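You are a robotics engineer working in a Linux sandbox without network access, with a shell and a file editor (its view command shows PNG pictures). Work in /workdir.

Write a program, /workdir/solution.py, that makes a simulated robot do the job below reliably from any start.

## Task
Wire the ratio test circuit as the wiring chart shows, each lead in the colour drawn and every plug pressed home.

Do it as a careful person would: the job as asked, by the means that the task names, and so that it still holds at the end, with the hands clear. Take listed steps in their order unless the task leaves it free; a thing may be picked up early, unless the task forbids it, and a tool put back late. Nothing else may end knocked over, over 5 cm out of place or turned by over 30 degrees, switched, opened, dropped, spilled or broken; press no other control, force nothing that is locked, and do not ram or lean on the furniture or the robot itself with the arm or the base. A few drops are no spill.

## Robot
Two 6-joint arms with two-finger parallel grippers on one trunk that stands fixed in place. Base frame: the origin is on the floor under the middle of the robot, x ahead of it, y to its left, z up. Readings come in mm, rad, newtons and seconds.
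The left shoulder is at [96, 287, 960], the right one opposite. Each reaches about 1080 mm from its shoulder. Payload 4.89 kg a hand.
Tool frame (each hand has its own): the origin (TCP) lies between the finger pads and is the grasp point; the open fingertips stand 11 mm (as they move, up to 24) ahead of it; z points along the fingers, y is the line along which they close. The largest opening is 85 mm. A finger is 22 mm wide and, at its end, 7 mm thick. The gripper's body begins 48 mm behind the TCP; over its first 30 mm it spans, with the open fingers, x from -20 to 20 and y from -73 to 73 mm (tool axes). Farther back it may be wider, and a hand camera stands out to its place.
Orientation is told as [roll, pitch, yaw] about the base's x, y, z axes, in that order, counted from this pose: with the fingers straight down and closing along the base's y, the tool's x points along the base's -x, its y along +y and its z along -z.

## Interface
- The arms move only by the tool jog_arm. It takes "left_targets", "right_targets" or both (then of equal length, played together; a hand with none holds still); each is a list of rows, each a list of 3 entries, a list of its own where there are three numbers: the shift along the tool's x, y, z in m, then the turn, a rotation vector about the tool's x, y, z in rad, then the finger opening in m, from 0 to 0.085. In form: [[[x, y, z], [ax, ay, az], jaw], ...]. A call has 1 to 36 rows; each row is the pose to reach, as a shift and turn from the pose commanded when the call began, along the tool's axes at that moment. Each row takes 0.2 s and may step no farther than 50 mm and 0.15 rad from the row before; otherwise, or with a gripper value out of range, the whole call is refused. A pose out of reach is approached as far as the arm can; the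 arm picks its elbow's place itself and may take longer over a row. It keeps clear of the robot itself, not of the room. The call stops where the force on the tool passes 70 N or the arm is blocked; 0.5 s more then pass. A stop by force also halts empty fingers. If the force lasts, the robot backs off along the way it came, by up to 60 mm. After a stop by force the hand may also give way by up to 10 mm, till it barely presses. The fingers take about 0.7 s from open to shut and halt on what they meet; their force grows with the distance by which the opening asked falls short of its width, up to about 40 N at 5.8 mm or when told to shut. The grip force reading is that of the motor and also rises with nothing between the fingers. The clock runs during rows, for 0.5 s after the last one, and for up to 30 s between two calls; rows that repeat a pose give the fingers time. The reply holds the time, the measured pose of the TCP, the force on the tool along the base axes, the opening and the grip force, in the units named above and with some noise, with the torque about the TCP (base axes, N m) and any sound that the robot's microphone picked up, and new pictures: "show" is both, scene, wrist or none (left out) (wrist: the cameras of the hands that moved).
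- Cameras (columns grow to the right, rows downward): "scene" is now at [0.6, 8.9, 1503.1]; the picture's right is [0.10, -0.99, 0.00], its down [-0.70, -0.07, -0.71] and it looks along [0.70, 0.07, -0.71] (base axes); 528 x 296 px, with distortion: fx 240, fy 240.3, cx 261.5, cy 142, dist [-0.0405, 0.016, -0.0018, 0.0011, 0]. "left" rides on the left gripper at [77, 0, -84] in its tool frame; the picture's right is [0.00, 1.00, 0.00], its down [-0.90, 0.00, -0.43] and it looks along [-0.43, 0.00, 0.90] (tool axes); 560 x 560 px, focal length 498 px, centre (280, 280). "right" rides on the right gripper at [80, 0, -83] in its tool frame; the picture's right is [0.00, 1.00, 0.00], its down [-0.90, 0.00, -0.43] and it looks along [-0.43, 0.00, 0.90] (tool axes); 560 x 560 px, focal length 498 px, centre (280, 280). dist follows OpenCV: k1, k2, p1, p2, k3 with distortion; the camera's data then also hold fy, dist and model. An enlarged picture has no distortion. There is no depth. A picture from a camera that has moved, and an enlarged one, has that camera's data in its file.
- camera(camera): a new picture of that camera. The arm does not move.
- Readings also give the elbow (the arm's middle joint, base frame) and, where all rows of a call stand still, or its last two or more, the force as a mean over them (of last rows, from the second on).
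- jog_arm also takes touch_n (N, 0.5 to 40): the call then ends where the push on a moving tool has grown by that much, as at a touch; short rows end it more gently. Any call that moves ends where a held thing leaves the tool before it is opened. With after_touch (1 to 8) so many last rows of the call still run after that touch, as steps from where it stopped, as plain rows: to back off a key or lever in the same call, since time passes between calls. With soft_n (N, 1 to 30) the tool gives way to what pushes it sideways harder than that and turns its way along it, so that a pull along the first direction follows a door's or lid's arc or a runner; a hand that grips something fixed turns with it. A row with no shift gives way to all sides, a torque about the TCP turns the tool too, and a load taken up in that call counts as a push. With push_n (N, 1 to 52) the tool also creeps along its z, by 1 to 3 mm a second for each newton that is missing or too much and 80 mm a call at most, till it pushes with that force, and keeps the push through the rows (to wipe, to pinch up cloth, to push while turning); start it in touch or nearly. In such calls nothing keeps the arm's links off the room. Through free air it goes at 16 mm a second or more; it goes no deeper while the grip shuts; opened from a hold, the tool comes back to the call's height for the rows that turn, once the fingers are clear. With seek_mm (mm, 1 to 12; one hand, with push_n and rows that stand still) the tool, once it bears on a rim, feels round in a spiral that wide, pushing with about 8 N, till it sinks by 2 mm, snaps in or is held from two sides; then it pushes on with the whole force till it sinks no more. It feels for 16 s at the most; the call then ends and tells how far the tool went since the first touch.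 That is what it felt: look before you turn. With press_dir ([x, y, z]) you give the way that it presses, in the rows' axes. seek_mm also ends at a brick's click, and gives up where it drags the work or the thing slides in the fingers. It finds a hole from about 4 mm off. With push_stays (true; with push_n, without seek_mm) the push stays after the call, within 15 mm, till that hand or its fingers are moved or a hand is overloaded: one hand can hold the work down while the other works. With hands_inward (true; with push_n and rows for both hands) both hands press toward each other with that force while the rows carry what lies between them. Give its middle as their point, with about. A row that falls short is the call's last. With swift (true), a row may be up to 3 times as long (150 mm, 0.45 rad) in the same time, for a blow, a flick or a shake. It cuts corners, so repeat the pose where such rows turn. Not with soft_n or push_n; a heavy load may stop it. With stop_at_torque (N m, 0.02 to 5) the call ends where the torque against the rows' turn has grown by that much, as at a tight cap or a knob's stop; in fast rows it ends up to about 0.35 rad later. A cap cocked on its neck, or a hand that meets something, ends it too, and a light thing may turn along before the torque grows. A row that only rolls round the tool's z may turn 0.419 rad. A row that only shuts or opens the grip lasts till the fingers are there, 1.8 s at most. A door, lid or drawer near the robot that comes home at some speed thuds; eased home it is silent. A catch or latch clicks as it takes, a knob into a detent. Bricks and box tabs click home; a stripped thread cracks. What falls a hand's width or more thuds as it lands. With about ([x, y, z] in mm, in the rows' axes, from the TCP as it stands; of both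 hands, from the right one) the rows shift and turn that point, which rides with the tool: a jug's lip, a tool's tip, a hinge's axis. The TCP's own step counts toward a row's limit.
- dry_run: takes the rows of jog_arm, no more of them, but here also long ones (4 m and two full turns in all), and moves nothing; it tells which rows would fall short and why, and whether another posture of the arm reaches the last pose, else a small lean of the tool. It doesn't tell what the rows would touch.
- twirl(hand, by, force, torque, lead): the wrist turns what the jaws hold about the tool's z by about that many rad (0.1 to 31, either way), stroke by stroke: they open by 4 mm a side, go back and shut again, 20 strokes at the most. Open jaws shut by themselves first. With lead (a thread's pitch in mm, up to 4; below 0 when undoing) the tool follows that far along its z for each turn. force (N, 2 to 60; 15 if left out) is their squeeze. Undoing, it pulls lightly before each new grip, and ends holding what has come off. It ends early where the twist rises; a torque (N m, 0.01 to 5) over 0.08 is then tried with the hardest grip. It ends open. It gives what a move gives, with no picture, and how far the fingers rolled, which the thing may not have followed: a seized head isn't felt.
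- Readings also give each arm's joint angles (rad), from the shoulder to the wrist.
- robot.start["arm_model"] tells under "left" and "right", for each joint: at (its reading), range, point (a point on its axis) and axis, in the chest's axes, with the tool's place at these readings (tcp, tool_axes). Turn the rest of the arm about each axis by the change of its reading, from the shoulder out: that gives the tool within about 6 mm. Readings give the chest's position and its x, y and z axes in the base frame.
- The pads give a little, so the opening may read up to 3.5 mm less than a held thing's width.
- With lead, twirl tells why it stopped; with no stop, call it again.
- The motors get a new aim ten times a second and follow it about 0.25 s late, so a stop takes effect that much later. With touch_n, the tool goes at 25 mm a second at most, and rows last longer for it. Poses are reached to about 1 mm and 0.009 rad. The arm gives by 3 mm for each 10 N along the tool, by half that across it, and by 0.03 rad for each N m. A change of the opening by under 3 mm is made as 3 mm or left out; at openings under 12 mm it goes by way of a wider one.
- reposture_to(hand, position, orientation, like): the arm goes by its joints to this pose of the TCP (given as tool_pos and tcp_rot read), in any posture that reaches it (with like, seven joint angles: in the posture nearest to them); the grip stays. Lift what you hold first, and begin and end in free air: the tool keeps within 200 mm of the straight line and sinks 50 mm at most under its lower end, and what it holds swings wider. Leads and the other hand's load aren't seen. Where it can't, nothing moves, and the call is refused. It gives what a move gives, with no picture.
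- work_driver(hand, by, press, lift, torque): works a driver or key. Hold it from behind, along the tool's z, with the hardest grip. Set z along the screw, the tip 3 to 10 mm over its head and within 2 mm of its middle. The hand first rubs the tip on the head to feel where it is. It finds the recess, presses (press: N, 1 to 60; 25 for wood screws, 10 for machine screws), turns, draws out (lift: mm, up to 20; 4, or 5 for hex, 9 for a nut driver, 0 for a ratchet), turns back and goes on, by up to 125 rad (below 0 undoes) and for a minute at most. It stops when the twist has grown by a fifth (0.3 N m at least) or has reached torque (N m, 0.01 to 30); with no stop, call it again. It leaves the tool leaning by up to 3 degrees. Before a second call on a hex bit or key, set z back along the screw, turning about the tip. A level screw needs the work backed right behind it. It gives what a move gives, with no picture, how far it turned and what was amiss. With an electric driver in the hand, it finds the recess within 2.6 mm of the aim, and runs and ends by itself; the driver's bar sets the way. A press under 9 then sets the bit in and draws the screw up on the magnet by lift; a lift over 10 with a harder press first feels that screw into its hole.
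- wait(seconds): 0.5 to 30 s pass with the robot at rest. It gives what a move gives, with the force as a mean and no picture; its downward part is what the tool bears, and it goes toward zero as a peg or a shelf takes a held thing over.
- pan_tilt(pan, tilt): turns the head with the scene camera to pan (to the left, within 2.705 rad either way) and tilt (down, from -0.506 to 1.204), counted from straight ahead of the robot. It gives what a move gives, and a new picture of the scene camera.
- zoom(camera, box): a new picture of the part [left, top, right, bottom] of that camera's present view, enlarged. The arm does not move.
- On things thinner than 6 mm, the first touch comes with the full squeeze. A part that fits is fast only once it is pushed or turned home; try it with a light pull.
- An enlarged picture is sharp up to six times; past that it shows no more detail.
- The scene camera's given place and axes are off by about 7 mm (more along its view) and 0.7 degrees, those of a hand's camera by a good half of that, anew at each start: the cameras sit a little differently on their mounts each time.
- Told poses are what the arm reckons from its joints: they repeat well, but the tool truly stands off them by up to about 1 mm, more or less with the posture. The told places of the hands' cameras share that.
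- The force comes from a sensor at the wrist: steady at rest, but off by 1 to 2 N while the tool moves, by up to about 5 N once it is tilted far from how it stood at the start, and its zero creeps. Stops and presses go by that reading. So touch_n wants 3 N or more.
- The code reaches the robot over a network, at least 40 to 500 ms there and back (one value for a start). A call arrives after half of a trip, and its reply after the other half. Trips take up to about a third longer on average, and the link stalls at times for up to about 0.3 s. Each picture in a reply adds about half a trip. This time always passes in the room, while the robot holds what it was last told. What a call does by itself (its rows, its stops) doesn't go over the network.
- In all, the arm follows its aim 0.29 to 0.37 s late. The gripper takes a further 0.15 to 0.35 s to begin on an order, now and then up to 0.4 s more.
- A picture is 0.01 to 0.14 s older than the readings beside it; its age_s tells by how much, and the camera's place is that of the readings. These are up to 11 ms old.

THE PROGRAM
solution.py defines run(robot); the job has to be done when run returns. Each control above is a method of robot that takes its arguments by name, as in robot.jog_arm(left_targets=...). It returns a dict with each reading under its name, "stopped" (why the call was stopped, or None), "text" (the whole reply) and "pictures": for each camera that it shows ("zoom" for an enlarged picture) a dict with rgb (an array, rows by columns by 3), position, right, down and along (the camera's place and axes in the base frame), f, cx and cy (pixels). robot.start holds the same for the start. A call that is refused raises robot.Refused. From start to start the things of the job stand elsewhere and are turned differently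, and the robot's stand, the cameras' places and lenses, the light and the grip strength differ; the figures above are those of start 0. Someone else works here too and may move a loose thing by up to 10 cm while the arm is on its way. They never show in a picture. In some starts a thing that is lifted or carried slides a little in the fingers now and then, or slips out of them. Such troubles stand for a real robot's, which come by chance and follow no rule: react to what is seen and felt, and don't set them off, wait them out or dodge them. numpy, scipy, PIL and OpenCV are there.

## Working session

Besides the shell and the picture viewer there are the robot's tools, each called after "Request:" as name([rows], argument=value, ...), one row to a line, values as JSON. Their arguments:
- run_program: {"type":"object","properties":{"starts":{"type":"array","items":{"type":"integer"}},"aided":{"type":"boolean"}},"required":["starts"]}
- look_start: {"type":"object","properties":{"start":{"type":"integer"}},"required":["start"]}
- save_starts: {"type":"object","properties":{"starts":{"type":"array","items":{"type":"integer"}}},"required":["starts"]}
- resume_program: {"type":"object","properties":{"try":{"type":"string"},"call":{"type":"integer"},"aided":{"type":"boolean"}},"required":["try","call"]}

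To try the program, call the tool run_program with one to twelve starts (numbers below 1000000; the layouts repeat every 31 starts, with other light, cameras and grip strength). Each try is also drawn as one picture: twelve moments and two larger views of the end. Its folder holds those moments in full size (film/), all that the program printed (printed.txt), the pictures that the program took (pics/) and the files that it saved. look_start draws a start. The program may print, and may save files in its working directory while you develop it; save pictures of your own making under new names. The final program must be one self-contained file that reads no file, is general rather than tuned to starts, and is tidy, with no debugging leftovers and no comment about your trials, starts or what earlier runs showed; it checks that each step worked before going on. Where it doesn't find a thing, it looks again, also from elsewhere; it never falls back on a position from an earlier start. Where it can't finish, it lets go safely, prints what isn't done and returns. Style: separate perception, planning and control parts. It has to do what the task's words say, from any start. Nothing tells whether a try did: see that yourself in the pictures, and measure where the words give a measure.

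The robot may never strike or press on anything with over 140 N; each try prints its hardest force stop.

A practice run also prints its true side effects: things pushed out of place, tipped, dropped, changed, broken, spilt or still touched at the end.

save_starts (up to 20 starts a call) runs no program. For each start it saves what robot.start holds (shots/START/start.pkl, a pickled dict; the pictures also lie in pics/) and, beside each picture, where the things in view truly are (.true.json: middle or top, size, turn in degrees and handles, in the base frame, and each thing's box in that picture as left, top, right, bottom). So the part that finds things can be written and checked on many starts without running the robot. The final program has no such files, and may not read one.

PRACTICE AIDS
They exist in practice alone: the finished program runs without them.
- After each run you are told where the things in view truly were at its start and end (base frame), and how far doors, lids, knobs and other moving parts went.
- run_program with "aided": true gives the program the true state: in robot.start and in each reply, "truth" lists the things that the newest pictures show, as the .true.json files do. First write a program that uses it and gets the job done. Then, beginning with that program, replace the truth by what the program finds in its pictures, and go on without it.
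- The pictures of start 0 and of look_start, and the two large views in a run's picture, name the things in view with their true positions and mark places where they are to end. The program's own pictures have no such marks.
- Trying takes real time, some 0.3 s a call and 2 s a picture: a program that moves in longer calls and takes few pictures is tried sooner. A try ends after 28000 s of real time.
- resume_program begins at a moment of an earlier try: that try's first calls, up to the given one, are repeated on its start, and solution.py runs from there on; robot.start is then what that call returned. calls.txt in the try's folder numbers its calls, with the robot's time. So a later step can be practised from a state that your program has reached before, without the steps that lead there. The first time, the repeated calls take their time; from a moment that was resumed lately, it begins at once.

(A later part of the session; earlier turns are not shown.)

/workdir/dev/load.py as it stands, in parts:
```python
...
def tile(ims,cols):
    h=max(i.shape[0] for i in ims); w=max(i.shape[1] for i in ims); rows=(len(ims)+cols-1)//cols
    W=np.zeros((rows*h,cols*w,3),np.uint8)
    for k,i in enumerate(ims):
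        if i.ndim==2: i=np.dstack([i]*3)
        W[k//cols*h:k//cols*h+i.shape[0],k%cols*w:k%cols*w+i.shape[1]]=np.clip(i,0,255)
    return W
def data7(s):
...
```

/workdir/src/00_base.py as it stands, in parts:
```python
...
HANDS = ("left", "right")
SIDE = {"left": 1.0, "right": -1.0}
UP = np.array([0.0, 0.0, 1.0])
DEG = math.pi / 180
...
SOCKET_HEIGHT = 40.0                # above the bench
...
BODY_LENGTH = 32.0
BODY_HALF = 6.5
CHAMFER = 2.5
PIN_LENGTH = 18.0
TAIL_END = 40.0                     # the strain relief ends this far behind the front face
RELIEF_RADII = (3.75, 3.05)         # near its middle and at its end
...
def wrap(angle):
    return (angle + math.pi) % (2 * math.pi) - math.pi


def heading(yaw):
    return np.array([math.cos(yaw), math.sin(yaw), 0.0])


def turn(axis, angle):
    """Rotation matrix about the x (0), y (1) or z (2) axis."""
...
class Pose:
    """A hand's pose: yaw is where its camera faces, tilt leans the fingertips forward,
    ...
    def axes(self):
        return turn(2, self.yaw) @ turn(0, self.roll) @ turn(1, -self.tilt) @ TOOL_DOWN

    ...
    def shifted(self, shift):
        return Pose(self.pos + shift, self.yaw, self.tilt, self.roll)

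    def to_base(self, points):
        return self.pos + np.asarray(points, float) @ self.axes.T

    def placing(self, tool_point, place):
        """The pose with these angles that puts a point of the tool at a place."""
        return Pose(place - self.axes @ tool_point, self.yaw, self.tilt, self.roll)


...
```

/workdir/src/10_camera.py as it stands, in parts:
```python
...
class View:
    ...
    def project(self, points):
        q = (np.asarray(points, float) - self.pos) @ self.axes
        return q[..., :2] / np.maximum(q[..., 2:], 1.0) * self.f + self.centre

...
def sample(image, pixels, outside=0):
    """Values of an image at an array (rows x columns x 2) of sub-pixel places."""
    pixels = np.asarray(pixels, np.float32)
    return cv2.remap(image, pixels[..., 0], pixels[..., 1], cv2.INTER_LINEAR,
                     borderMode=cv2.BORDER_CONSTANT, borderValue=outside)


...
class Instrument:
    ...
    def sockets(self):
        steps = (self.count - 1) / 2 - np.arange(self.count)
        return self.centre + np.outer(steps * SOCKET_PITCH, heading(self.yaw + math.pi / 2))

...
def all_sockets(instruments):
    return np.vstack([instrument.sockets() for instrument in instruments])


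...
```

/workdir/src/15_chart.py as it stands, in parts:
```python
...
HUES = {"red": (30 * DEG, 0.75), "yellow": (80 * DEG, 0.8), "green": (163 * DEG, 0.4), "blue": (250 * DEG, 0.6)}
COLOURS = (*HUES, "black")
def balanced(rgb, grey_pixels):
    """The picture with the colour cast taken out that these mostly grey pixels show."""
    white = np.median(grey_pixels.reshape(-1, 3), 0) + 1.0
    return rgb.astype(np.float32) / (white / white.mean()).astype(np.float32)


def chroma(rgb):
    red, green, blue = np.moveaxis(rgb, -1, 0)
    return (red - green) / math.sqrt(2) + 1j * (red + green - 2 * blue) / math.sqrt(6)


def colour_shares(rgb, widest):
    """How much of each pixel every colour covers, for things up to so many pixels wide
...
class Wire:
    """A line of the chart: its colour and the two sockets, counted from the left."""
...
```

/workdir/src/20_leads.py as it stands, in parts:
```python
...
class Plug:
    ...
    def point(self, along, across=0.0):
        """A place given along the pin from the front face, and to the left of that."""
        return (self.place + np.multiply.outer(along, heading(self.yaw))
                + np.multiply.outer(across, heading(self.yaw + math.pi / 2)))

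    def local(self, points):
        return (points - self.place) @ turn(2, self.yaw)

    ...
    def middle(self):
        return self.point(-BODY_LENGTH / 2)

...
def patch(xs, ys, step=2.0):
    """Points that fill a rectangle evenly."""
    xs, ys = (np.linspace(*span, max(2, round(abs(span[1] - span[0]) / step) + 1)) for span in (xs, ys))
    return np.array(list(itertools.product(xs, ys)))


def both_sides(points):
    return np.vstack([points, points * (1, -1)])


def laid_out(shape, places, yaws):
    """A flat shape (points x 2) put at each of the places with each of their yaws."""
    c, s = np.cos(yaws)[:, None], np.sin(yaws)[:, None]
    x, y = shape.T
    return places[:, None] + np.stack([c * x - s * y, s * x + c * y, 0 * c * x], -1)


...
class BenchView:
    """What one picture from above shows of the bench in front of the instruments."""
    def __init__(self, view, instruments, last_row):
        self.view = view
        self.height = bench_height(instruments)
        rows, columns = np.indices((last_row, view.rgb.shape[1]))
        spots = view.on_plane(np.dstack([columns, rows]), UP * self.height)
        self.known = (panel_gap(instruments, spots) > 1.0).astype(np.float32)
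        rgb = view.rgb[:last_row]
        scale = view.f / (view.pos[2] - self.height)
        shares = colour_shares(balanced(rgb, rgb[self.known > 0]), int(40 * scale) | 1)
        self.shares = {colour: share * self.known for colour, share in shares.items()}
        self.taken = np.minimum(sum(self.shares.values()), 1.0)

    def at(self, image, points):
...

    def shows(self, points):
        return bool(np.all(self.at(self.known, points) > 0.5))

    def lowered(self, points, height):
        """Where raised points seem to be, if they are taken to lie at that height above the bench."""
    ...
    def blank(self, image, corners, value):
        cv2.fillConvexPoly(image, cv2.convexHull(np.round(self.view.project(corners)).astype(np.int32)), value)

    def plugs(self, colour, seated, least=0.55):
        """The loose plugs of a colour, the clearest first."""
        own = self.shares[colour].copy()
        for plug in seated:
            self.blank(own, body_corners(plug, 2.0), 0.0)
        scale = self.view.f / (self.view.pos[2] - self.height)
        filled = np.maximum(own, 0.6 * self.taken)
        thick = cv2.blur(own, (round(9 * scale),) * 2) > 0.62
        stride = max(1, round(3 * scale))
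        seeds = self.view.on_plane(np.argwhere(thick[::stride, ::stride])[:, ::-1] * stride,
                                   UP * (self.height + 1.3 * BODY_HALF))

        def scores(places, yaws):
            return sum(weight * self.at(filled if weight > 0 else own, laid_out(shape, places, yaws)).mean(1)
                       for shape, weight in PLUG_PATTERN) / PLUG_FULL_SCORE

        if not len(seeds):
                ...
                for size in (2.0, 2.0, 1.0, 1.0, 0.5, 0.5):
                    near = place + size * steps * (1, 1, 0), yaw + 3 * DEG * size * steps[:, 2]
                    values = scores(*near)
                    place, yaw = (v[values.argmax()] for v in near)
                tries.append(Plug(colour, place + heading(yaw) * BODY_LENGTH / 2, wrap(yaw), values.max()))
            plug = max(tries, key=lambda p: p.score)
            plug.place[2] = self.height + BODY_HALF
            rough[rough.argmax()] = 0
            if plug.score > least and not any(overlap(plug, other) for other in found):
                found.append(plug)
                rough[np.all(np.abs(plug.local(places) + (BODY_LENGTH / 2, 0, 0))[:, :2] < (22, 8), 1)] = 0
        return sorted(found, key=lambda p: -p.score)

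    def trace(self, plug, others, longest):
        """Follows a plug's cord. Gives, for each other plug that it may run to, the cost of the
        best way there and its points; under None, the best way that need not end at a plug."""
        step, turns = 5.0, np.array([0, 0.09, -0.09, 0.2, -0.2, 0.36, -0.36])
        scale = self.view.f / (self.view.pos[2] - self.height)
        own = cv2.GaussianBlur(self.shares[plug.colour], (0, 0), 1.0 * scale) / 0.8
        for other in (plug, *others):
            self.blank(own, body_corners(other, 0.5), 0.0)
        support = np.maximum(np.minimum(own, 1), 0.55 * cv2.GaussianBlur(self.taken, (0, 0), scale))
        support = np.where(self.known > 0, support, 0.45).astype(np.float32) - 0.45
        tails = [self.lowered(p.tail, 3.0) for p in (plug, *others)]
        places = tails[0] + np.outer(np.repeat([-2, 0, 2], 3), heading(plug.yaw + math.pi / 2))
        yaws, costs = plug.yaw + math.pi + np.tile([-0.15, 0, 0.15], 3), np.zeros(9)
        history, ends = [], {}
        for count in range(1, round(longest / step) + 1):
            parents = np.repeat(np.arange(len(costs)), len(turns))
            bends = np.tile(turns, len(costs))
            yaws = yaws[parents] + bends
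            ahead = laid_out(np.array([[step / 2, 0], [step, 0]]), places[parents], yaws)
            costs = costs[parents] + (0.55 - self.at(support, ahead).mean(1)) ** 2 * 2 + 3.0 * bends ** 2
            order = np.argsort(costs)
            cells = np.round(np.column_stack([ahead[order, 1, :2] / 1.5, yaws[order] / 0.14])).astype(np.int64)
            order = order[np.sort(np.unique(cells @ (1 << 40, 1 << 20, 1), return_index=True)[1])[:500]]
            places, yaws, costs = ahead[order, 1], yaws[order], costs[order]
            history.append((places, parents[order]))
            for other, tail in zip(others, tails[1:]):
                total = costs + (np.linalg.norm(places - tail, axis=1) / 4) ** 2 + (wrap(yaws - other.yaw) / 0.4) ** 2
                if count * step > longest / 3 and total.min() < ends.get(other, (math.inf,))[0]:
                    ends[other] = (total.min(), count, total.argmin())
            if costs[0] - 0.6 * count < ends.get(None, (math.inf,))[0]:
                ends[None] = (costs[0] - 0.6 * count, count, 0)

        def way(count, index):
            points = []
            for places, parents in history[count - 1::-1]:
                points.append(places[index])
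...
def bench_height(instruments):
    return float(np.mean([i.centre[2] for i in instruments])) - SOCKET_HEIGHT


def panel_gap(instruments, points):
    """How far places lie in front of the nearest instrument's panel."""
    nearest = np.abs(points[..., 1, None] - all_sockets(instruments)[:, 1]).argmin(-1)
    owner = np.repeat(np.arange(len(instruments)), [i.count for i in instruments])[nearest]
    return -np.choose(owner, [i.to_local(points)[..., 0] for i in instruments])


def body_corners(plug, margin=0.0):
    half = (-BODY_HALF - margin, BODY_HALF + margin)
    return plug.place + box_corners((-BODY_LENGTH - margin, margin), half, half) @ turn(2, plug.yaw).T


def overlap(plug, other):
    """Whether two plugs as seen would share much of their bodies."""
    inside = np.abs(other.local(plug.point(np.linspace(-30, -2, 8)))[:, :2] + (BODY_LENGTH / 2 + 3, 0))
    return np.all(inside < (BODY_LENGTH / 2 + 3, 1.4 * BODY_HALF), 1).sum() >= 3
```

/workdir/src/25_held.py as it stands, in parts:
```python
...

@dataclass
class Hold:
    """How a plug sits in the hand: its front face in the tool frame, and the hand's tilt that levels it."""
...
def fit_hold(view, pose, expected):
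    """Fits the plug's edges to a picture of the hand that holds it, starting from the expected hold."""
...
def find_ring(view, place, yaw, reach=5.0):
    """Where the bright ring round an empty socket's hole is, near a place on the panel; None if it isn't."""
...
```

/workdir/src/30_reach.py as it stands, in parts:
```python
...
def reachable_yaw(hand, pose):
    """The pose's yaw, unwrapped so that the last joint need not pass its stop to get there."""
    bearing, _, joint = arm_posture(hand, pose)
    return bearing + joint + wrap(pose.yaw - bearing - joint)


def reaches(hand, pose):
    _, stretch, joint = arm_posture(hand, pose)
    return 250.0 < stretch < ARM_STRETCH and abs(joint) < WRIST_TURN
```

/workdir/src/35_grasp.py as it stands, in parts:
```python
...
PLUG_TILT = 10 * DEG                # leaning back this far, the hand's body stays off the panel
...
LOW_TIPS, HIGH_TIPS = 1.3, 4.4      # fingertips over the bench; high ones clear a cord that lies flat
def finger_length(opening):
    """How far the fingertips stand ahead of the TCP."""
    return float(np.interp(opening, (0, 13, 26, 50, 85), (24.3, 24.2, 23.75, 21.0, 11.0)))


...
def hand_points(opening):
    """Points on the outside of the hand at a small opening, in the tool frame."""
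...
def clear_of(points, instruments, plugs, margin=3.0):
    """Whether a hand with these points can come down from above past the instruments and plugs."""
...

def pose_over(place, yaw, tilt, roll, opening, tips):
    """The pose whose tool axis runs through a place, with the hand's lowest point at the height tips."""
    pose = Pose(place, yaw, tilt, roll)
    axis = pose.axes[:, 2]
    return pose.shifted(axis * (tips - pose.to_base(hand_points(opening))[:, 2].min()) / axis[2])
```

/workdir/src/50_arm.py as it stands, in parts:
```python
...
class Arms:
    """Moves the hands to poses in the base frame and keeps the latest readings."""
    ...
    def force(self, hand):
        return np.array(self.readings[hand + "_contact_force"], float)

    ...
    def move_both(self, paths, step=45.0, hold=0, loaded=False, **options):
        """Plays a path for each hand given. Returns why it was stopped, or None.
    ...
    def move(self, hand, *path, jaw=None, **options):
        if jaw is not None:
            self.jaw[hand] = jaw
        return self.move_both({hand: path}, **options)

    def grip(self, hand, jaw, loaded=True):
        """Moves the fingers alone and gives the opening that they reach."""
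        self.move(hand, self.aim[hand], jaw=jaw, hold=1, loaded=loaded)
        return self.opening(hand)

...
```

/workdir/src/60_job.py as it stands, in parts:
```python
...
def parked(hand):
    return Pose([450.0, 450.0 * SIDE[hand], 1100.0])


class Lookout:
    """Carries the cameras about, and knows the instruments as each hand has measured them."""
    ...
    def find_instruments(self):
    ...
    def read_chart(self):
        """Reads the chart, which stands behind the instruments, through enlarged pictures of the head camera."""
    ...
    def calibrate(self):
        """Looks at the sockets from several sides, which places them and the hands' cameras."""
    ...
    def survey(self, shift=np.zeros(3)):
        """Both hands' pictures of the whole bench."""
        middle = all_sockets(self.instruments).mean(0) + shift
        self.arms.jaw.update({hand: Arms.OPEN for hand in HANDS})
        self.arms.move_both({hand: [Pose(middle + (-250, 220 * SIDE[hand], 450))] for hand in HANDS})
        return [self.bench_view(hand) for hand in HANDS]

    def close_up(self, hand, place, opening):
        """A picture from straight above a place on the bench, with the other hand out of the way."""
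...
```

View /workdir/tmp/a.png

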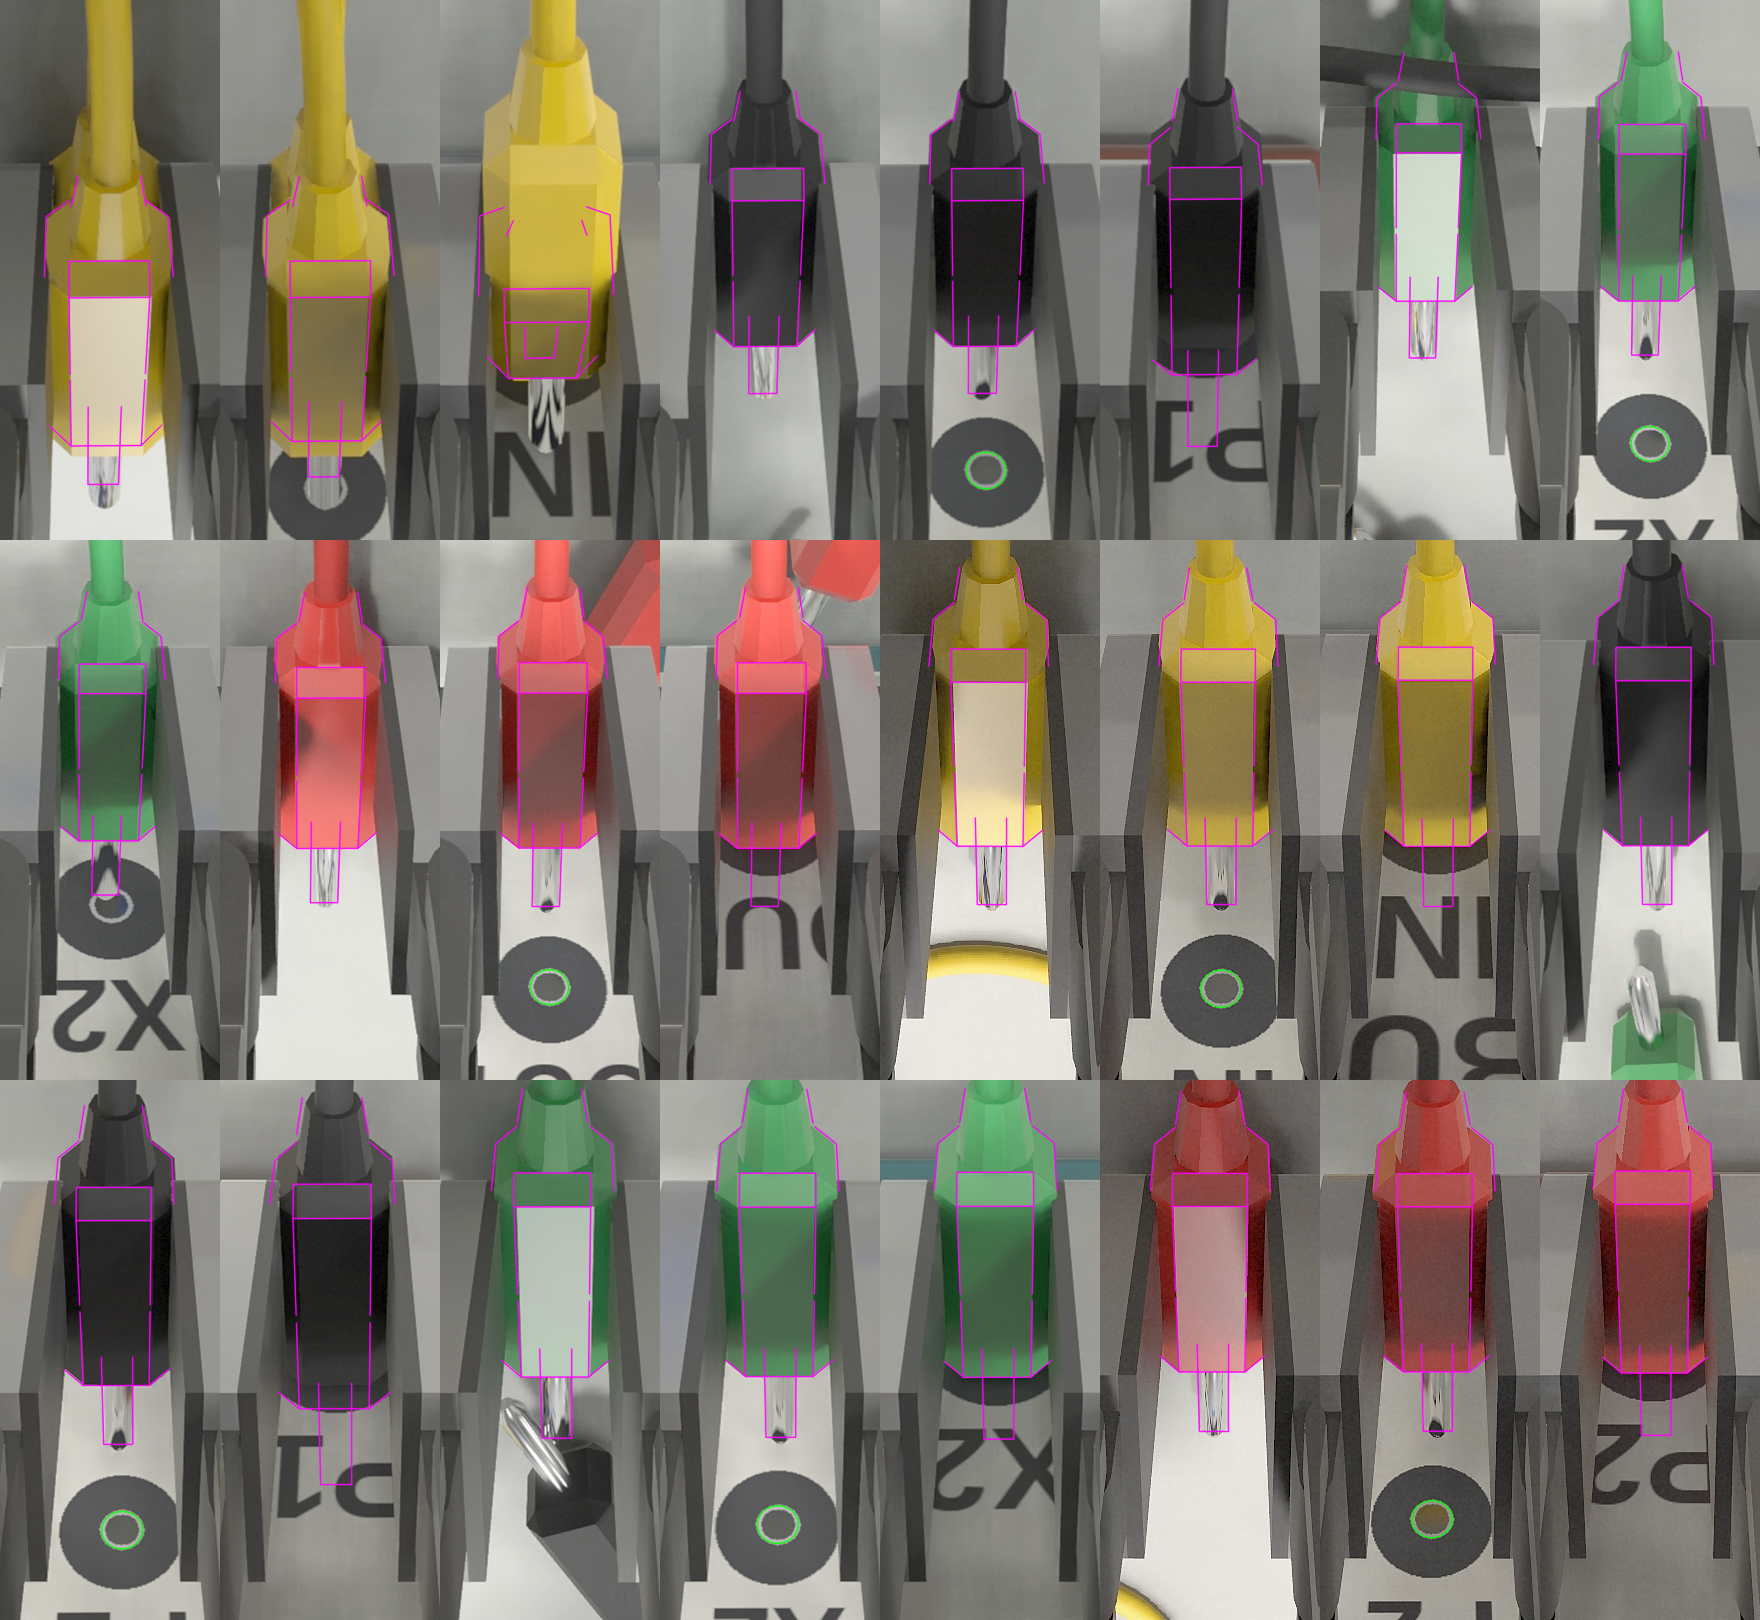

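```bash
cd /workdir && python3 - <<'E'
p='src/20_leads.py'; s=open(p).read()
s=s.replace('''        self.shares = {colour: share * self.known for colour, share in shares.items()}
        self.taken = np.minimum(sum(self.shares.values()), 1.0)
''','''        self.all_shares = shares
        self.shares = {colour: share * self.known for colour, share in shares.items()}
        self.taken = np.minimum(sum(self.shares.values()), 1.0)
        # Contact shadows pass for a little black, so only deep black counts as a thing in the way.
        self.solid = {**self.shares, "black": np.clip((self.shares["black"] - 0.6) / 0.3, 0, 1)}
''')
s=s.replace('''        self.height = bench_height(instruments)
        rows''','''        self.height = bench_height(instruments)
        self.scale = view.f / (view.pos[2] - self.height)
        rows''')
s=s.replace('''        scale = view.f / (view.pos[2] - self.height)
        shares = colour_shares(balanced(rgb, rgb[self.known > 0]), int(40 * scale) | 1)''','''        shares = colour_shares(balanced(rgb, rgb[self.known > 0]), int(40 * self.scale) | 1)''')
s=s.replace("        scale = self.view.f / (self.view.pos[2] - self.height)\n","")
s=s.replace("round(9 * scale)","round(9 * self.scale)").replace("round(3 * scale)","round(3 * self.scale)")
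s=s.replace("1.0 * scale) / 0.8","self.scale) / 0.8").replace("(0, 0), scale))","(0, 0), self.scale))")
s=s.replace('''        filled = np.maximum(own, 0.6 * self.taken)
        thick = cv2.blur(own, (round(9 * self.scale),) * 2) > 0.62
''','''        # Glare may whiten a plug's top, which leaves a hole in its colour.
        closed = cv2.morphologyEx(own, cv2.MORPH_CLOSE, np.ones((round(9 * self.scale) | 1,) * 2, np.uint8))
        filled = np.maximum(np.maximum(own, 0.6 * self.taken), 0.7 * closed)
        thick = cv2.blur(np.maximum(own, 0.5 * closed), (round(9 * self.scale),) * 2) > 0.58
''')
s=s.replace('''    def trace(self, plug, others, longest):
        """Follows a plug's cord. Gives,''','''    def trace(self, plug, others, length=None):
        """Follows a plug's cord, of that length if known. Gives,''')
s=s.replace('''Gives, for each other plug that it may run to, the cost of the
        best way there and its points; under None, the best way that need not end at a plug."""''','''Gives, for each other plug, the cost
        of the best way there and its points; under None, the best way that need not end at a plug."""''')
s=s.replace("for count in range(1, round(longest / step) + 1):","for count in range(1, round((length + 50 if length else 800) / step) + 1):")
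s=s.replace('''                if count * step > longest / 3 and total.min() < ends.get(other, (math.inf,))[0]:''','''                if length:
                    total += min(((count * step - length) / 22) ** 2, 25)
                if count * step > 150 and total.min() < ends.get(other, (math.inf,))[0]:''')
s=s.replace('''    def shows(self, points):
        return bool(np.all(self.at(self.known, points) > 0.5))
''','''    def shows(self, points):
        pixels = self.view.project(points)
        return bool(np.all(self.view.shows(pixels, 2) & (pixels[..., 1] < len(self.known) - 2)))
''')
s=s.replace('''            if plug.score > least and not any(overlap(plug, other) for other in found):
                found.append(plug)
''','''            if plug.score > least and not any(overlap(plug, other) for other in found):
                found.append(plug)
''')
s=s.replace('''        return sorted(found, key=lambda p: -p.score)
''','''        whole = [p for p in found if self.shows(p.point(np.array([-TAIL_END - 5, 4.0])))]
        return sorted(whole, key=lambda p: -p.score)

    def seated_share(self, plug):
        """How much of a seated plug's place shows its colour."""
        top = plug.point(*patch((-28, -10), (-3, 3)).T) + UP * 4.0
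        return float(self.at(np.maximum(self.all_shares[plug.colour], 0.4 * self.taken), top).mean())

    def cord_near(self, colour, place, yaw):
        """The place and direction of a cord of that colour close to the given ones, or None."""
        sides, turns = patch((-7, 7), (-0.4, 0.4), 0.5)[:, 0], np.linspace(-0.35, 0.35, 11)
        sides, turns = (v.ravel() for v in np.meshgrid(np.unique(sides), turns))
        places = place + np.outer(sides, heading(yaw + math.pi / 2))
        fits = self.at(self.shares[colour], laid_out(patch((-9, 9), (-1.8, 1.8), 1.2), places, yaw + turns)).mean(1)
        best = np.argmax(fits - 0.01 * np.abs(sides))
        return (places[best], yaw + turns[best]) if fits[best] > 0.55 else None
''')
s=s.replace('''        sides, turns = patch((-7, 7), (-0.4, 0.4), 0.5)[:, 0], np.linspace(-0.35, 0.35, 11)
        sides, turns = (v.ravel() for v in np.meshgrid(np.unique(sides), turns))
''','''        sides, turns = (v.ravel() for v in np.meshgrid(np.linspace(-7, 7, 29), np.linspace(-0.35, 0.35, 11)))
''')
s+='''def best_view(views, place):
    return min(views, key=lambda v: np.linalg.norm((v.view.pos - place)[:2]))


@dataclass(eq=False)
class Lead:
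    colour: str
    plugs: list = field(default_factory=list)       # those of its two plugs whose places are known
    wire: Wire = None                               # settled once a plug is seated

    @property
    def seated(self):
        return [plug for plug in self.plugs if plug.socket is not None]

    @property
    def loose(self):
        return [plug for plug in self.plugs if plug.socket is None]

    def twin(self, plug):
        return next((other for other in self.plugs if other is not plug), None)


class Layout:
    """Where the plugs are and which two belong to one lead, kept up from look to look."""
    NO_WAY = 45.0                   # the cost of a pair whose cord can't be followed

    def __init__(self, wires):
        self.wires = wires
        self.leads = [Lead(wire.colour) for wire in wires]
        self.lengths = {}
        self.certainty = {colour: 0.0 for colour in COLOURS}
        self.views = []

    @property
    def plugs(self):
        return [plug for lead in self.leads for plug in lead.plugs]

    @property
    def seated(self):
        return [plug for lead in self.leads for plug in lead.seated]

    def update(self, views):
        self.views = views
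        for lead in self.leads:
            for plug in lead.seated:
                if max(view.seated_share(plug) for view in views) < 0.25:
                    lead.plugs.remove(plug)
            if not lead.seated:
                lead.wire = None
        for colour in {lead.colour for lead in self.leads}:
            leads = [lead for lead in self.leads if lead.colour == colour]
            missing = sum(2 - len(lead.seated) for lead in leads)
            if missing:
                self._pair(leads, self._loose_plugs(colour)[:missing])

    def _loose_plugs(self, colour):
        ranked = [(plug.score - 0.2 * (view is not best_view(self.views, plug.middle)), plug)
                  for view in self.views for plug in view.plugs(colour, self.seated, least=0.68)]
        found = []
        for _, plug in sorted(ranked, key=lambda entry: -entry[0]):
            if not any(overlap(plug, other) for other in found):
                found.append(plug)
        return found

    def _cord_costs(self, colour, ends):
        """For each two plugs, how badly the pictures support a cord between them."""
        costs, measured = {}, []
        for k, plug in enumerate(ends[:-1]):
            for view in self.views:
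                if not view.shows(plug.tail):
                    continue
                ways = view.trace(plug, [end for end in ends if end is not plug], self.lengths.get(colour))
                for other in ends[k + 1:]:
                    cost, points = ways[other]
                    costs[plug, other] = costs[other, plug] = min(cost, costs.get((plug, other), self.NO_WAY))
                    if cost < 15:
                        measured.append((cost, np.linalg.norm(np.diff(points, axis=0), axis=1).sum()))
        if measured and colour not in self.lengths:
            self.lengths[colour] = min(measured)[1]
        return costs

    def _pair(self, leads, found):
        """Shares the loose plugs out among the leads of a colour: by their cords, and by where
        each lead's plugs lay before."""
        colour = leads[0].colour
        ends = found + [plug for lead in leads for plug in lead.seated]
        costs = self._cord_costs(colour, ends) if len(leads) > 1 or colour not in self.lengths else {}
        memory = np.clip(self.certainty[colour] / 2, 3.0, 25.0)

        def moved(plug, lead):
            gaps = [np.linalg.norm(plug.middle - old.middle) for old in lead.loose]
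            return min(min(gaps, default=math.inf) / 30.0, 1.0) if lead.plugs else 0.0

        options = {}
        slots = [lead for lead in leads for _ in range(2 - len(lead.seated))]
        for owners in itertools.permutations(slots, len(found)):
            plugs = [lead.seated + [p for p, owner in zip(found, owners) if owner is lead] for lead in leads]
            cost = (sum(costs.get(tuple(pair), self.NO_WAY) for pair in plugs)
                    + memory * sum(moved(p, owner) for p, owner in zip(found, owners)))
            key = frozenset(frozenset(pair) for pair in plugs)
            options[key] = min(options.get(key, (math.inf,)), (cost, plugs), key=lambda option: option[0])
        best, *others = sorted(options.values(), key=lambda option: option[0])
        self.certainty[colour] = others[0][0] - best[0] if others else 2 * self.NO_WAY
        for lead, plugs in zip(leads, best[1]):
            lead.plugs = plugs


'''
open(p,'w').write(s)

p='src/35_grasp.py'; s=open(p).read()
s=s[:s.index("@dataclass\nclass Grasp")]+'''def pose_over(place, yaw, tilt, roll, opening, tips):
    """The pose whose tool axis runs through a place, with the hand's lowest point at the height tips."""
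    pose = Pose(place, yaw, tilt, roll)
    axis = pose.axes[:, 2]
    return pose.shifted(axis * (tips - pose.to_base(hand_points(opening))[:, 2].min()) / axis[2])


@dataclass
class Grasp:
    pose: Pose
    opening: float
    cost: float
    part: str                       # "body", "end" (the pin or the strain relief) or "cord"
    place: np.ndarray               # where on the lead it takes hold
    slide: np.ndarray = field(default_factory=lambda: np.zeros(3))      # out from under things, before lifting
    arc: float = 0.0                # length of cord between the fingers and the plug


class GraspPlanner:
    """Tries out ways to take one plug, or its cord, among what lies round it in a picture."""

    def __init__(self, view, plug, plugs, instruments, failures):
        self.view, self.plug, self.instruments, self.failures = view, plug, instruments, failures
        self.others = [other for other in plugs if other is not plug]
        self.things = np.minimum(sum(view.solid.values()), 1.0)
        view.blank(self.things, body_corners(plug, 1.5), 0.0)
        view.blank(self.things, plug.point(*patch((-TAIL_END - 12, PIN_LENGTH), (-5, 5), 99).T), 0.0)
        self.covered = self._covered()

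    def _covered(self):
        """The places along the plug where a cord or a seated plug is above it."""
        view, plug = self.view, self.plug
        xs = np.arange(-TAIL_END - 10, PIN_LENGTH + 1, 1.0)
        on_body = (xs > -BODY_LENGTH) & (xs < 0)
        foreign = sum(share for colour, share in view.solid.items() if colour != plug.colour)
        coloured = sum(share for colour, share in view.solid.items() if colour not in (plug.colour, "black"))
        top = UP * np.where(on_body, BODY_HALF, 2.0)[:, None]
        seen = np.where(xs < -1, view.at(foreign, plug.point(xs) + top), view.at(coloured, plug.point(xs) + top)) > 0.5
        for colour, where in ((plug.colour, xs < PIN_LENGTH), ("black", xs >= -1)):
            beside = [ndimage.maximum_filter1d(view.at(view.solid[colour] * self.things, plug.point(xs, side) + top), 11)
                      for side in (-10.5, 10.5)]
            seen |= where & (np.minimum(*beside) > 0.5)
        for other in self.others:
            if other.socket is not None:
                x, y, _ = other.local(plug.point(xs)).T
                seen |= (x > -TAIL_END - 8) & (np.abs(y) < 2 * BODY_HALF + 2)
        return xs[seen]

    def clutter(self, pose, opening, half):
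        """The area of cords and other things under the fingertips and between them and what they take."""
        shape = both_sides(patch((-12, 12), (min(half, opening / 2), opening / 2 + 8), 1.5))
        points = pose.to_base(np.column_stack([shape, np.full(len(shape), finger_length(opening))]))
        points[:, 2] = self.view.height + 4.0
        return float(self.view.at(self.things, points).mean() * np.prod(np.ptp(shape[:len(shape) // 2], axis=0)) * 2)

    def fits(self, pose, opening):
        return clear_of(pose.to_base(hand_points(opening)), self.instruments, self.others)

    def _tried(self, part, place):
        return 8.0 * sum(kind == part and np.linalg.norm((place - spot)[:2]) < 9 for kind, spot in self.failures)

    def _best(self, options, hand):
        """The cheapest of these ways to take the plug itself that the hand can make."""
        plug, best = self.plug, None
        raised = np.any((self.covered > -TAIL_END) & (self.covered < 2))
        for cost, along, across, skew, tilt, roll, opening, tips in sorted(options):
            if best and cost >= best.cost:
                break
            if np.any(np.abs(self.covered - along) < 13.5):
                continue
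            place = plug.point(along, across)
            pose = pose_over(place, wrap(plug.yaw + skew), tilt, roll, opening, self.view.height + tips)
            part = "body" if -BODY_LENGTH - 8 < along < 8 else "end"
            area = self.clutter(pose, opening, 4.0)
            if area > (8 if tips < HIGH_TIPS else 20 if raised else 150):
                continue
            cost += 0.03 * area + self._tried(part, place)
            if (best and cost >= best.cost) or not reaches(hand, pose) or not self.fits(pose, opening):
                continue
            slide = self._slide(along)
            if self.fits(pose.shifted(slide + UP * 3), 2 * BODY_HALF):
                best = Grasp(pose, opening, cost + 0.05 * np.linalg.norm(slide), part, place, slide)
        return best

    def _slide(self, along):
        ahead = self.covered[self.covered > along]
        return -heading(self.plug.yaw) * (PIN_LENGTH + 6 - ahead.min()) if len(ahead) else np.zeros(3)

    def for_seating(self, hand):
        """A grasp of the plug's body from which it can go straight into a socket."""
        ways = [(0.0, 24.0, 0.0, 0, 0), (1.0, 20.0, 0.0, 0, 0), (2.5, 17.5, 0.0, 0, 0)]
        for sign in (1, -1):
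            ways += [(2.0, 20.0, 2.0 * sign, 0, 0), (2.5, 24.0, 4.0 * sign, 0, 0),
                     (2.0, 24.0, 0.0, 10 * sign, 0), (3.5, 27.0, 0.0, 19 * sign, 0),
                     (2.0, 20.0, 0.0, 0, 6 * sign), (3.5, 19.0, 0.0, 0, 12 * sign), (4.5, 22.0, 0.0, 10 * sign, 12),
                     (4.5, 22.0, 0.0, 10 * sign, -12)]
        return self._best([(cost + extra + 2.0 * (tips == HIGH_TIPS), along, across, skew * DEG, PLUG_TILT, roll * DEG,
                            opening, tips)
                           for cost, opening, across, skew, roll in ways
                           for along, extra in ((-18.0, 0.0), (-15.5, 1.0), (-21.0, 0.7), (-24.0, 2.5))
                           for tips in (LOW_TIPS, HIGH_TIPS) if tips == LOW_TIPS or roll == 0], hand)

    def for_shifting(self, hand):
        """Any hold on the plug that is good enough to move it."""
        options = []
        for back, turned in ((0.0, 0.0), (math.pi, 1.0)):
            for along, extra in ((-16.0, 0.0), (-9.0, 0.7), (-23.0, 0.7), (-2.0, 2.0), (-30.0, 2.0),
                                 (13.0, 3.0), (-45.0, 3.0)):
                ways = [(0.0, 22.0, 0.0, 0, LOW_TIPS), (1.5, 17.5, 0.0, 0, LOW_TIPS),
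                        (1.5, 22.0, 0.0, 0, HIGH_TIPS), (3.0, 17.5, 0.0, 0, HIGH_TIPS)]
                if extra < 1:
                    ways += [(abs(roll) / 5, 17.5, 0.0, roll, 0.3) for roll in (10, -10, 15, -15, 19, -19, 22, -22)]
                if extra > 2:
                    ways += [(3.5, 12.0, across, 0, HIGH_TIPS) for across in (0.0, 1.5, -1.5)]
                options += [(turned + extra + cost + tilt / 5, along, across, back, tilt * DEG, roll * DEG, opening, tips)
                            for cost, opening, across, roll, tips in ways for tilt in (0, 10) if tilt == 0 or roll == 0]
        return self._best(options, hand)

    def for_cord(self, hand, place, yaw, arc):
        """A pinch of the cord where it lies on the bench at that place and in that direction."""
        best = None
        for back, opening, tilt in itertools.product((0.0, math.pi), (16.0, 12.0), (4, 12, 22)):
            pose = pose_over(place, wrap(yaw + back), tilt * DEG, 0.0, opening, self.view.height)
            cost = tilt / 8 + (16 - opening) / 4 + abs(pose.yaw) + self._tried("cord", place)
            if best and cost >= best.cost:
                continue
            area = self.clutter(pose, opening, 6.0)
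            if area < 10 and reaches(hand, pose) and self.fits(pose, opening):
                best = Grasp(pose, opening, cost + 0.2 * area, "cord", place, arc=arc)
        return best


'''
open(p,'w').write(s)
E
cat > src/40_plan.py <<'E'
# ======================================================================================
# Planning: what to do next
# ======================================================================================

@dataclass
class Step:
    """One plug to be seated in a socket, or else moved by a shift and a turn of the hand."""
    lead: Lead
    plug: Plug
    hand: str
    grasp: Grasp
    cost: float
    socket: int = None
    shift: np.ndarray = None
    twist: float = 0.0


def seating_pose(place, yaw):
    return Pose(place, yaw, PLUG_TILT).placing(np.array([0.0, 0.0, 22.0]), place - 18.0 * heading(yaw))


class Planner:
    """Chooses the next step from the latest layout. Leads near the panels go first, since seated
    plugs would bar the way to them; a plug that can't be taken as it lies is moved to a free place."""

    def __init__(self, layout, instruments):
        self.layout, self.instruments = layout, instruments
        self.sockets = all_sockets(instruments)
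        self.failures = []
        self.depth = 200.0          # how far from the panels the bench is known to reach

    def gap(self, points):
        return panel_gap(self.instruments, points)

    def grasps(self, view, plug):
        return GraspPlanner(view, plug, self.layout.plugs, self.instruments, self.failures)

    def cord_length(self, lead):
        spans = [np.linalg.norm(np.subtract(*self.sockets[list(wire.sockets)]))
                 for wire in self.layout.wires if wire.colour == lead.colour]
        return self.layout.lengths.get(lead.colour, max(spans) + 120.0)

    def free_sockets(self, lead):
        """The sockets still open to a lead. Leads not yet begun share the open wires by nearness."""
        if lead.wire is not None:
            return [k for k in lead.wire.sockets if k not in [plug.socket for plug in lead.seated]]
        kin = [other for other in self.layout.leads if other.colour == lead.colour]
        fresh = [other for other in kin if other.wire is None]
        wires = [wire for wire in self.layout.wires
                 if wire.colour == lead.colour and all(wire is not other.wire for other in kin)]
        order = min(itertools.permutations(wires), key=lambda order: sum(
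            (self.sockets[list(wire.sockets), 1].mean() - plug.point(-110.0)[1]) ** 2
            for wire, other in zip(order, fresh) for plug in other.plugs))
        return list(order[fresh.index(lead)].sockets)

    def hands_for(self, socket):
        pose = seating_pose(self.sockets[socket], 0.0)
        return [hand for hand in HANDS if reaches(hand, pose) and reaches(hand, pose.shifted(UP * 40))]

    def next_step(self):
        leads = [lead for lead in self.layout.leads if lead.loose]
        if not self.layout.seated and not self.failures:
            self.depth = max([self.depth] + [self.gap(plug.middle) - 15 for plug in self.layout.plugs])

        def urgency(lead):
            setbacks = sum(np.linalg.norm((spot - plug.middle)[:2]) < 30 for _, spot in self.failures for plug in lead.loose)
            return min(self.gap(plug.middle) for plug in lead.loose) - 300 * len(lead.seated) + 150 * max(0, setbacks - 2)

        for lead in sorted(leads, key=urgency):
            seatings = self.seatings(lead)
            if seatings and min(step.grasp.cost for step in seatings) < 12:
                return min(seatings, key=lambda step: step.cost)
            steps = seatings + [step for plug in lead.loose for step in self.shiftings(lead, plug)]
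            if steps:
                return min(steps, key=lambda step: step.cost)
        return None

    def seatings(self, lead):
        steps = []
        for plug in lead.loose:
            planner = self.grasps(best_view(self.layout.views, plug.middle), plug)
            grasp_by = functools.cache(planner.for_seating)
            for socket in self.free_sockets(lead):
                for hand in self.hands_for(socket):
                    grasp = grasp_by(hand)
                    if grasp:
                        across = max(0.0, -SIDE[hand] * (self.sockets[socket, 1] + plug.place[1]))
                        cost = grasp.cost + 0.005 * across + self.order_cost(lead, plug, socket)
                        steps.append(Step(lead, plug, hand, grasp, cost, socket))
        return steps

    def order_cost(self, lead, plug, socket):
        """What it costs later to begin a lead with this plug and this socket."""
        twin, place = lead.twin(plug), self.sockets[socket]
        if lead.seated or twin is None:
            return 0.0
        drag = np.linalg.norm(place - (TAIL_END, 0, 0) - twin.tail) - (self.cord_length(lead) - 80)
        barred = sum(self.gap(other.middle) < 110 and abs(other.middle[1] - place[1]) < 65
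                     for other in self.layout.plugs if other.socket is None and other is not plug)
        pin_side = self.gap(twin.middle) < 130 and twin.local(place)[0] > -40
        exposed = abs(self.gap(twin.middle) - self.depth / 2) > abs(self.gap(plug.middle) - self.depth / 2)
        return 0.06 * max(drag, 0.0) + 4.0 * barred + 4.0 * pin_side + 3.0 * exposed

    def shiftings(self, lead, plug):
        """Ways to move a plug to where it can be taken: by itself, or by its cord."""
        view = best_view(self.layout.views, plug.middle)
        twin, length = lead.twin(plug), self.cord_length(lead)
        ways = view.trace(plug, [twin] if twin else [], length)
        cord = (ways[twin] if twin and ways[twin][0] < 25 else ways[None])[1]
        arcs = np.r_[0, np.cumsum(np.linalg.norm(np.diff(cord, axis=0), axis=1))]
        planner, steps = self.grasps(view, plug), []
        for hand in HANDS:
            grasps = [planner.for_shifting(hand)]
            for k in range(4, len(cord) - 3, 2):
                if arcs[k] > min(length - 120, 260) or len(grasps) > 8:
                    break
                found = view.cord_near(plug.colour, cord[k], math.atan2(*(cord[k + 2] - cord[k - 2])[1::-1]))
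                if found and self.gap(found[0]) < self.depth + 15:
                    grasps += filter(None, [planner.for_cord(hand, *found, arcs[k])])
            for grasp in filter(None, grasps):
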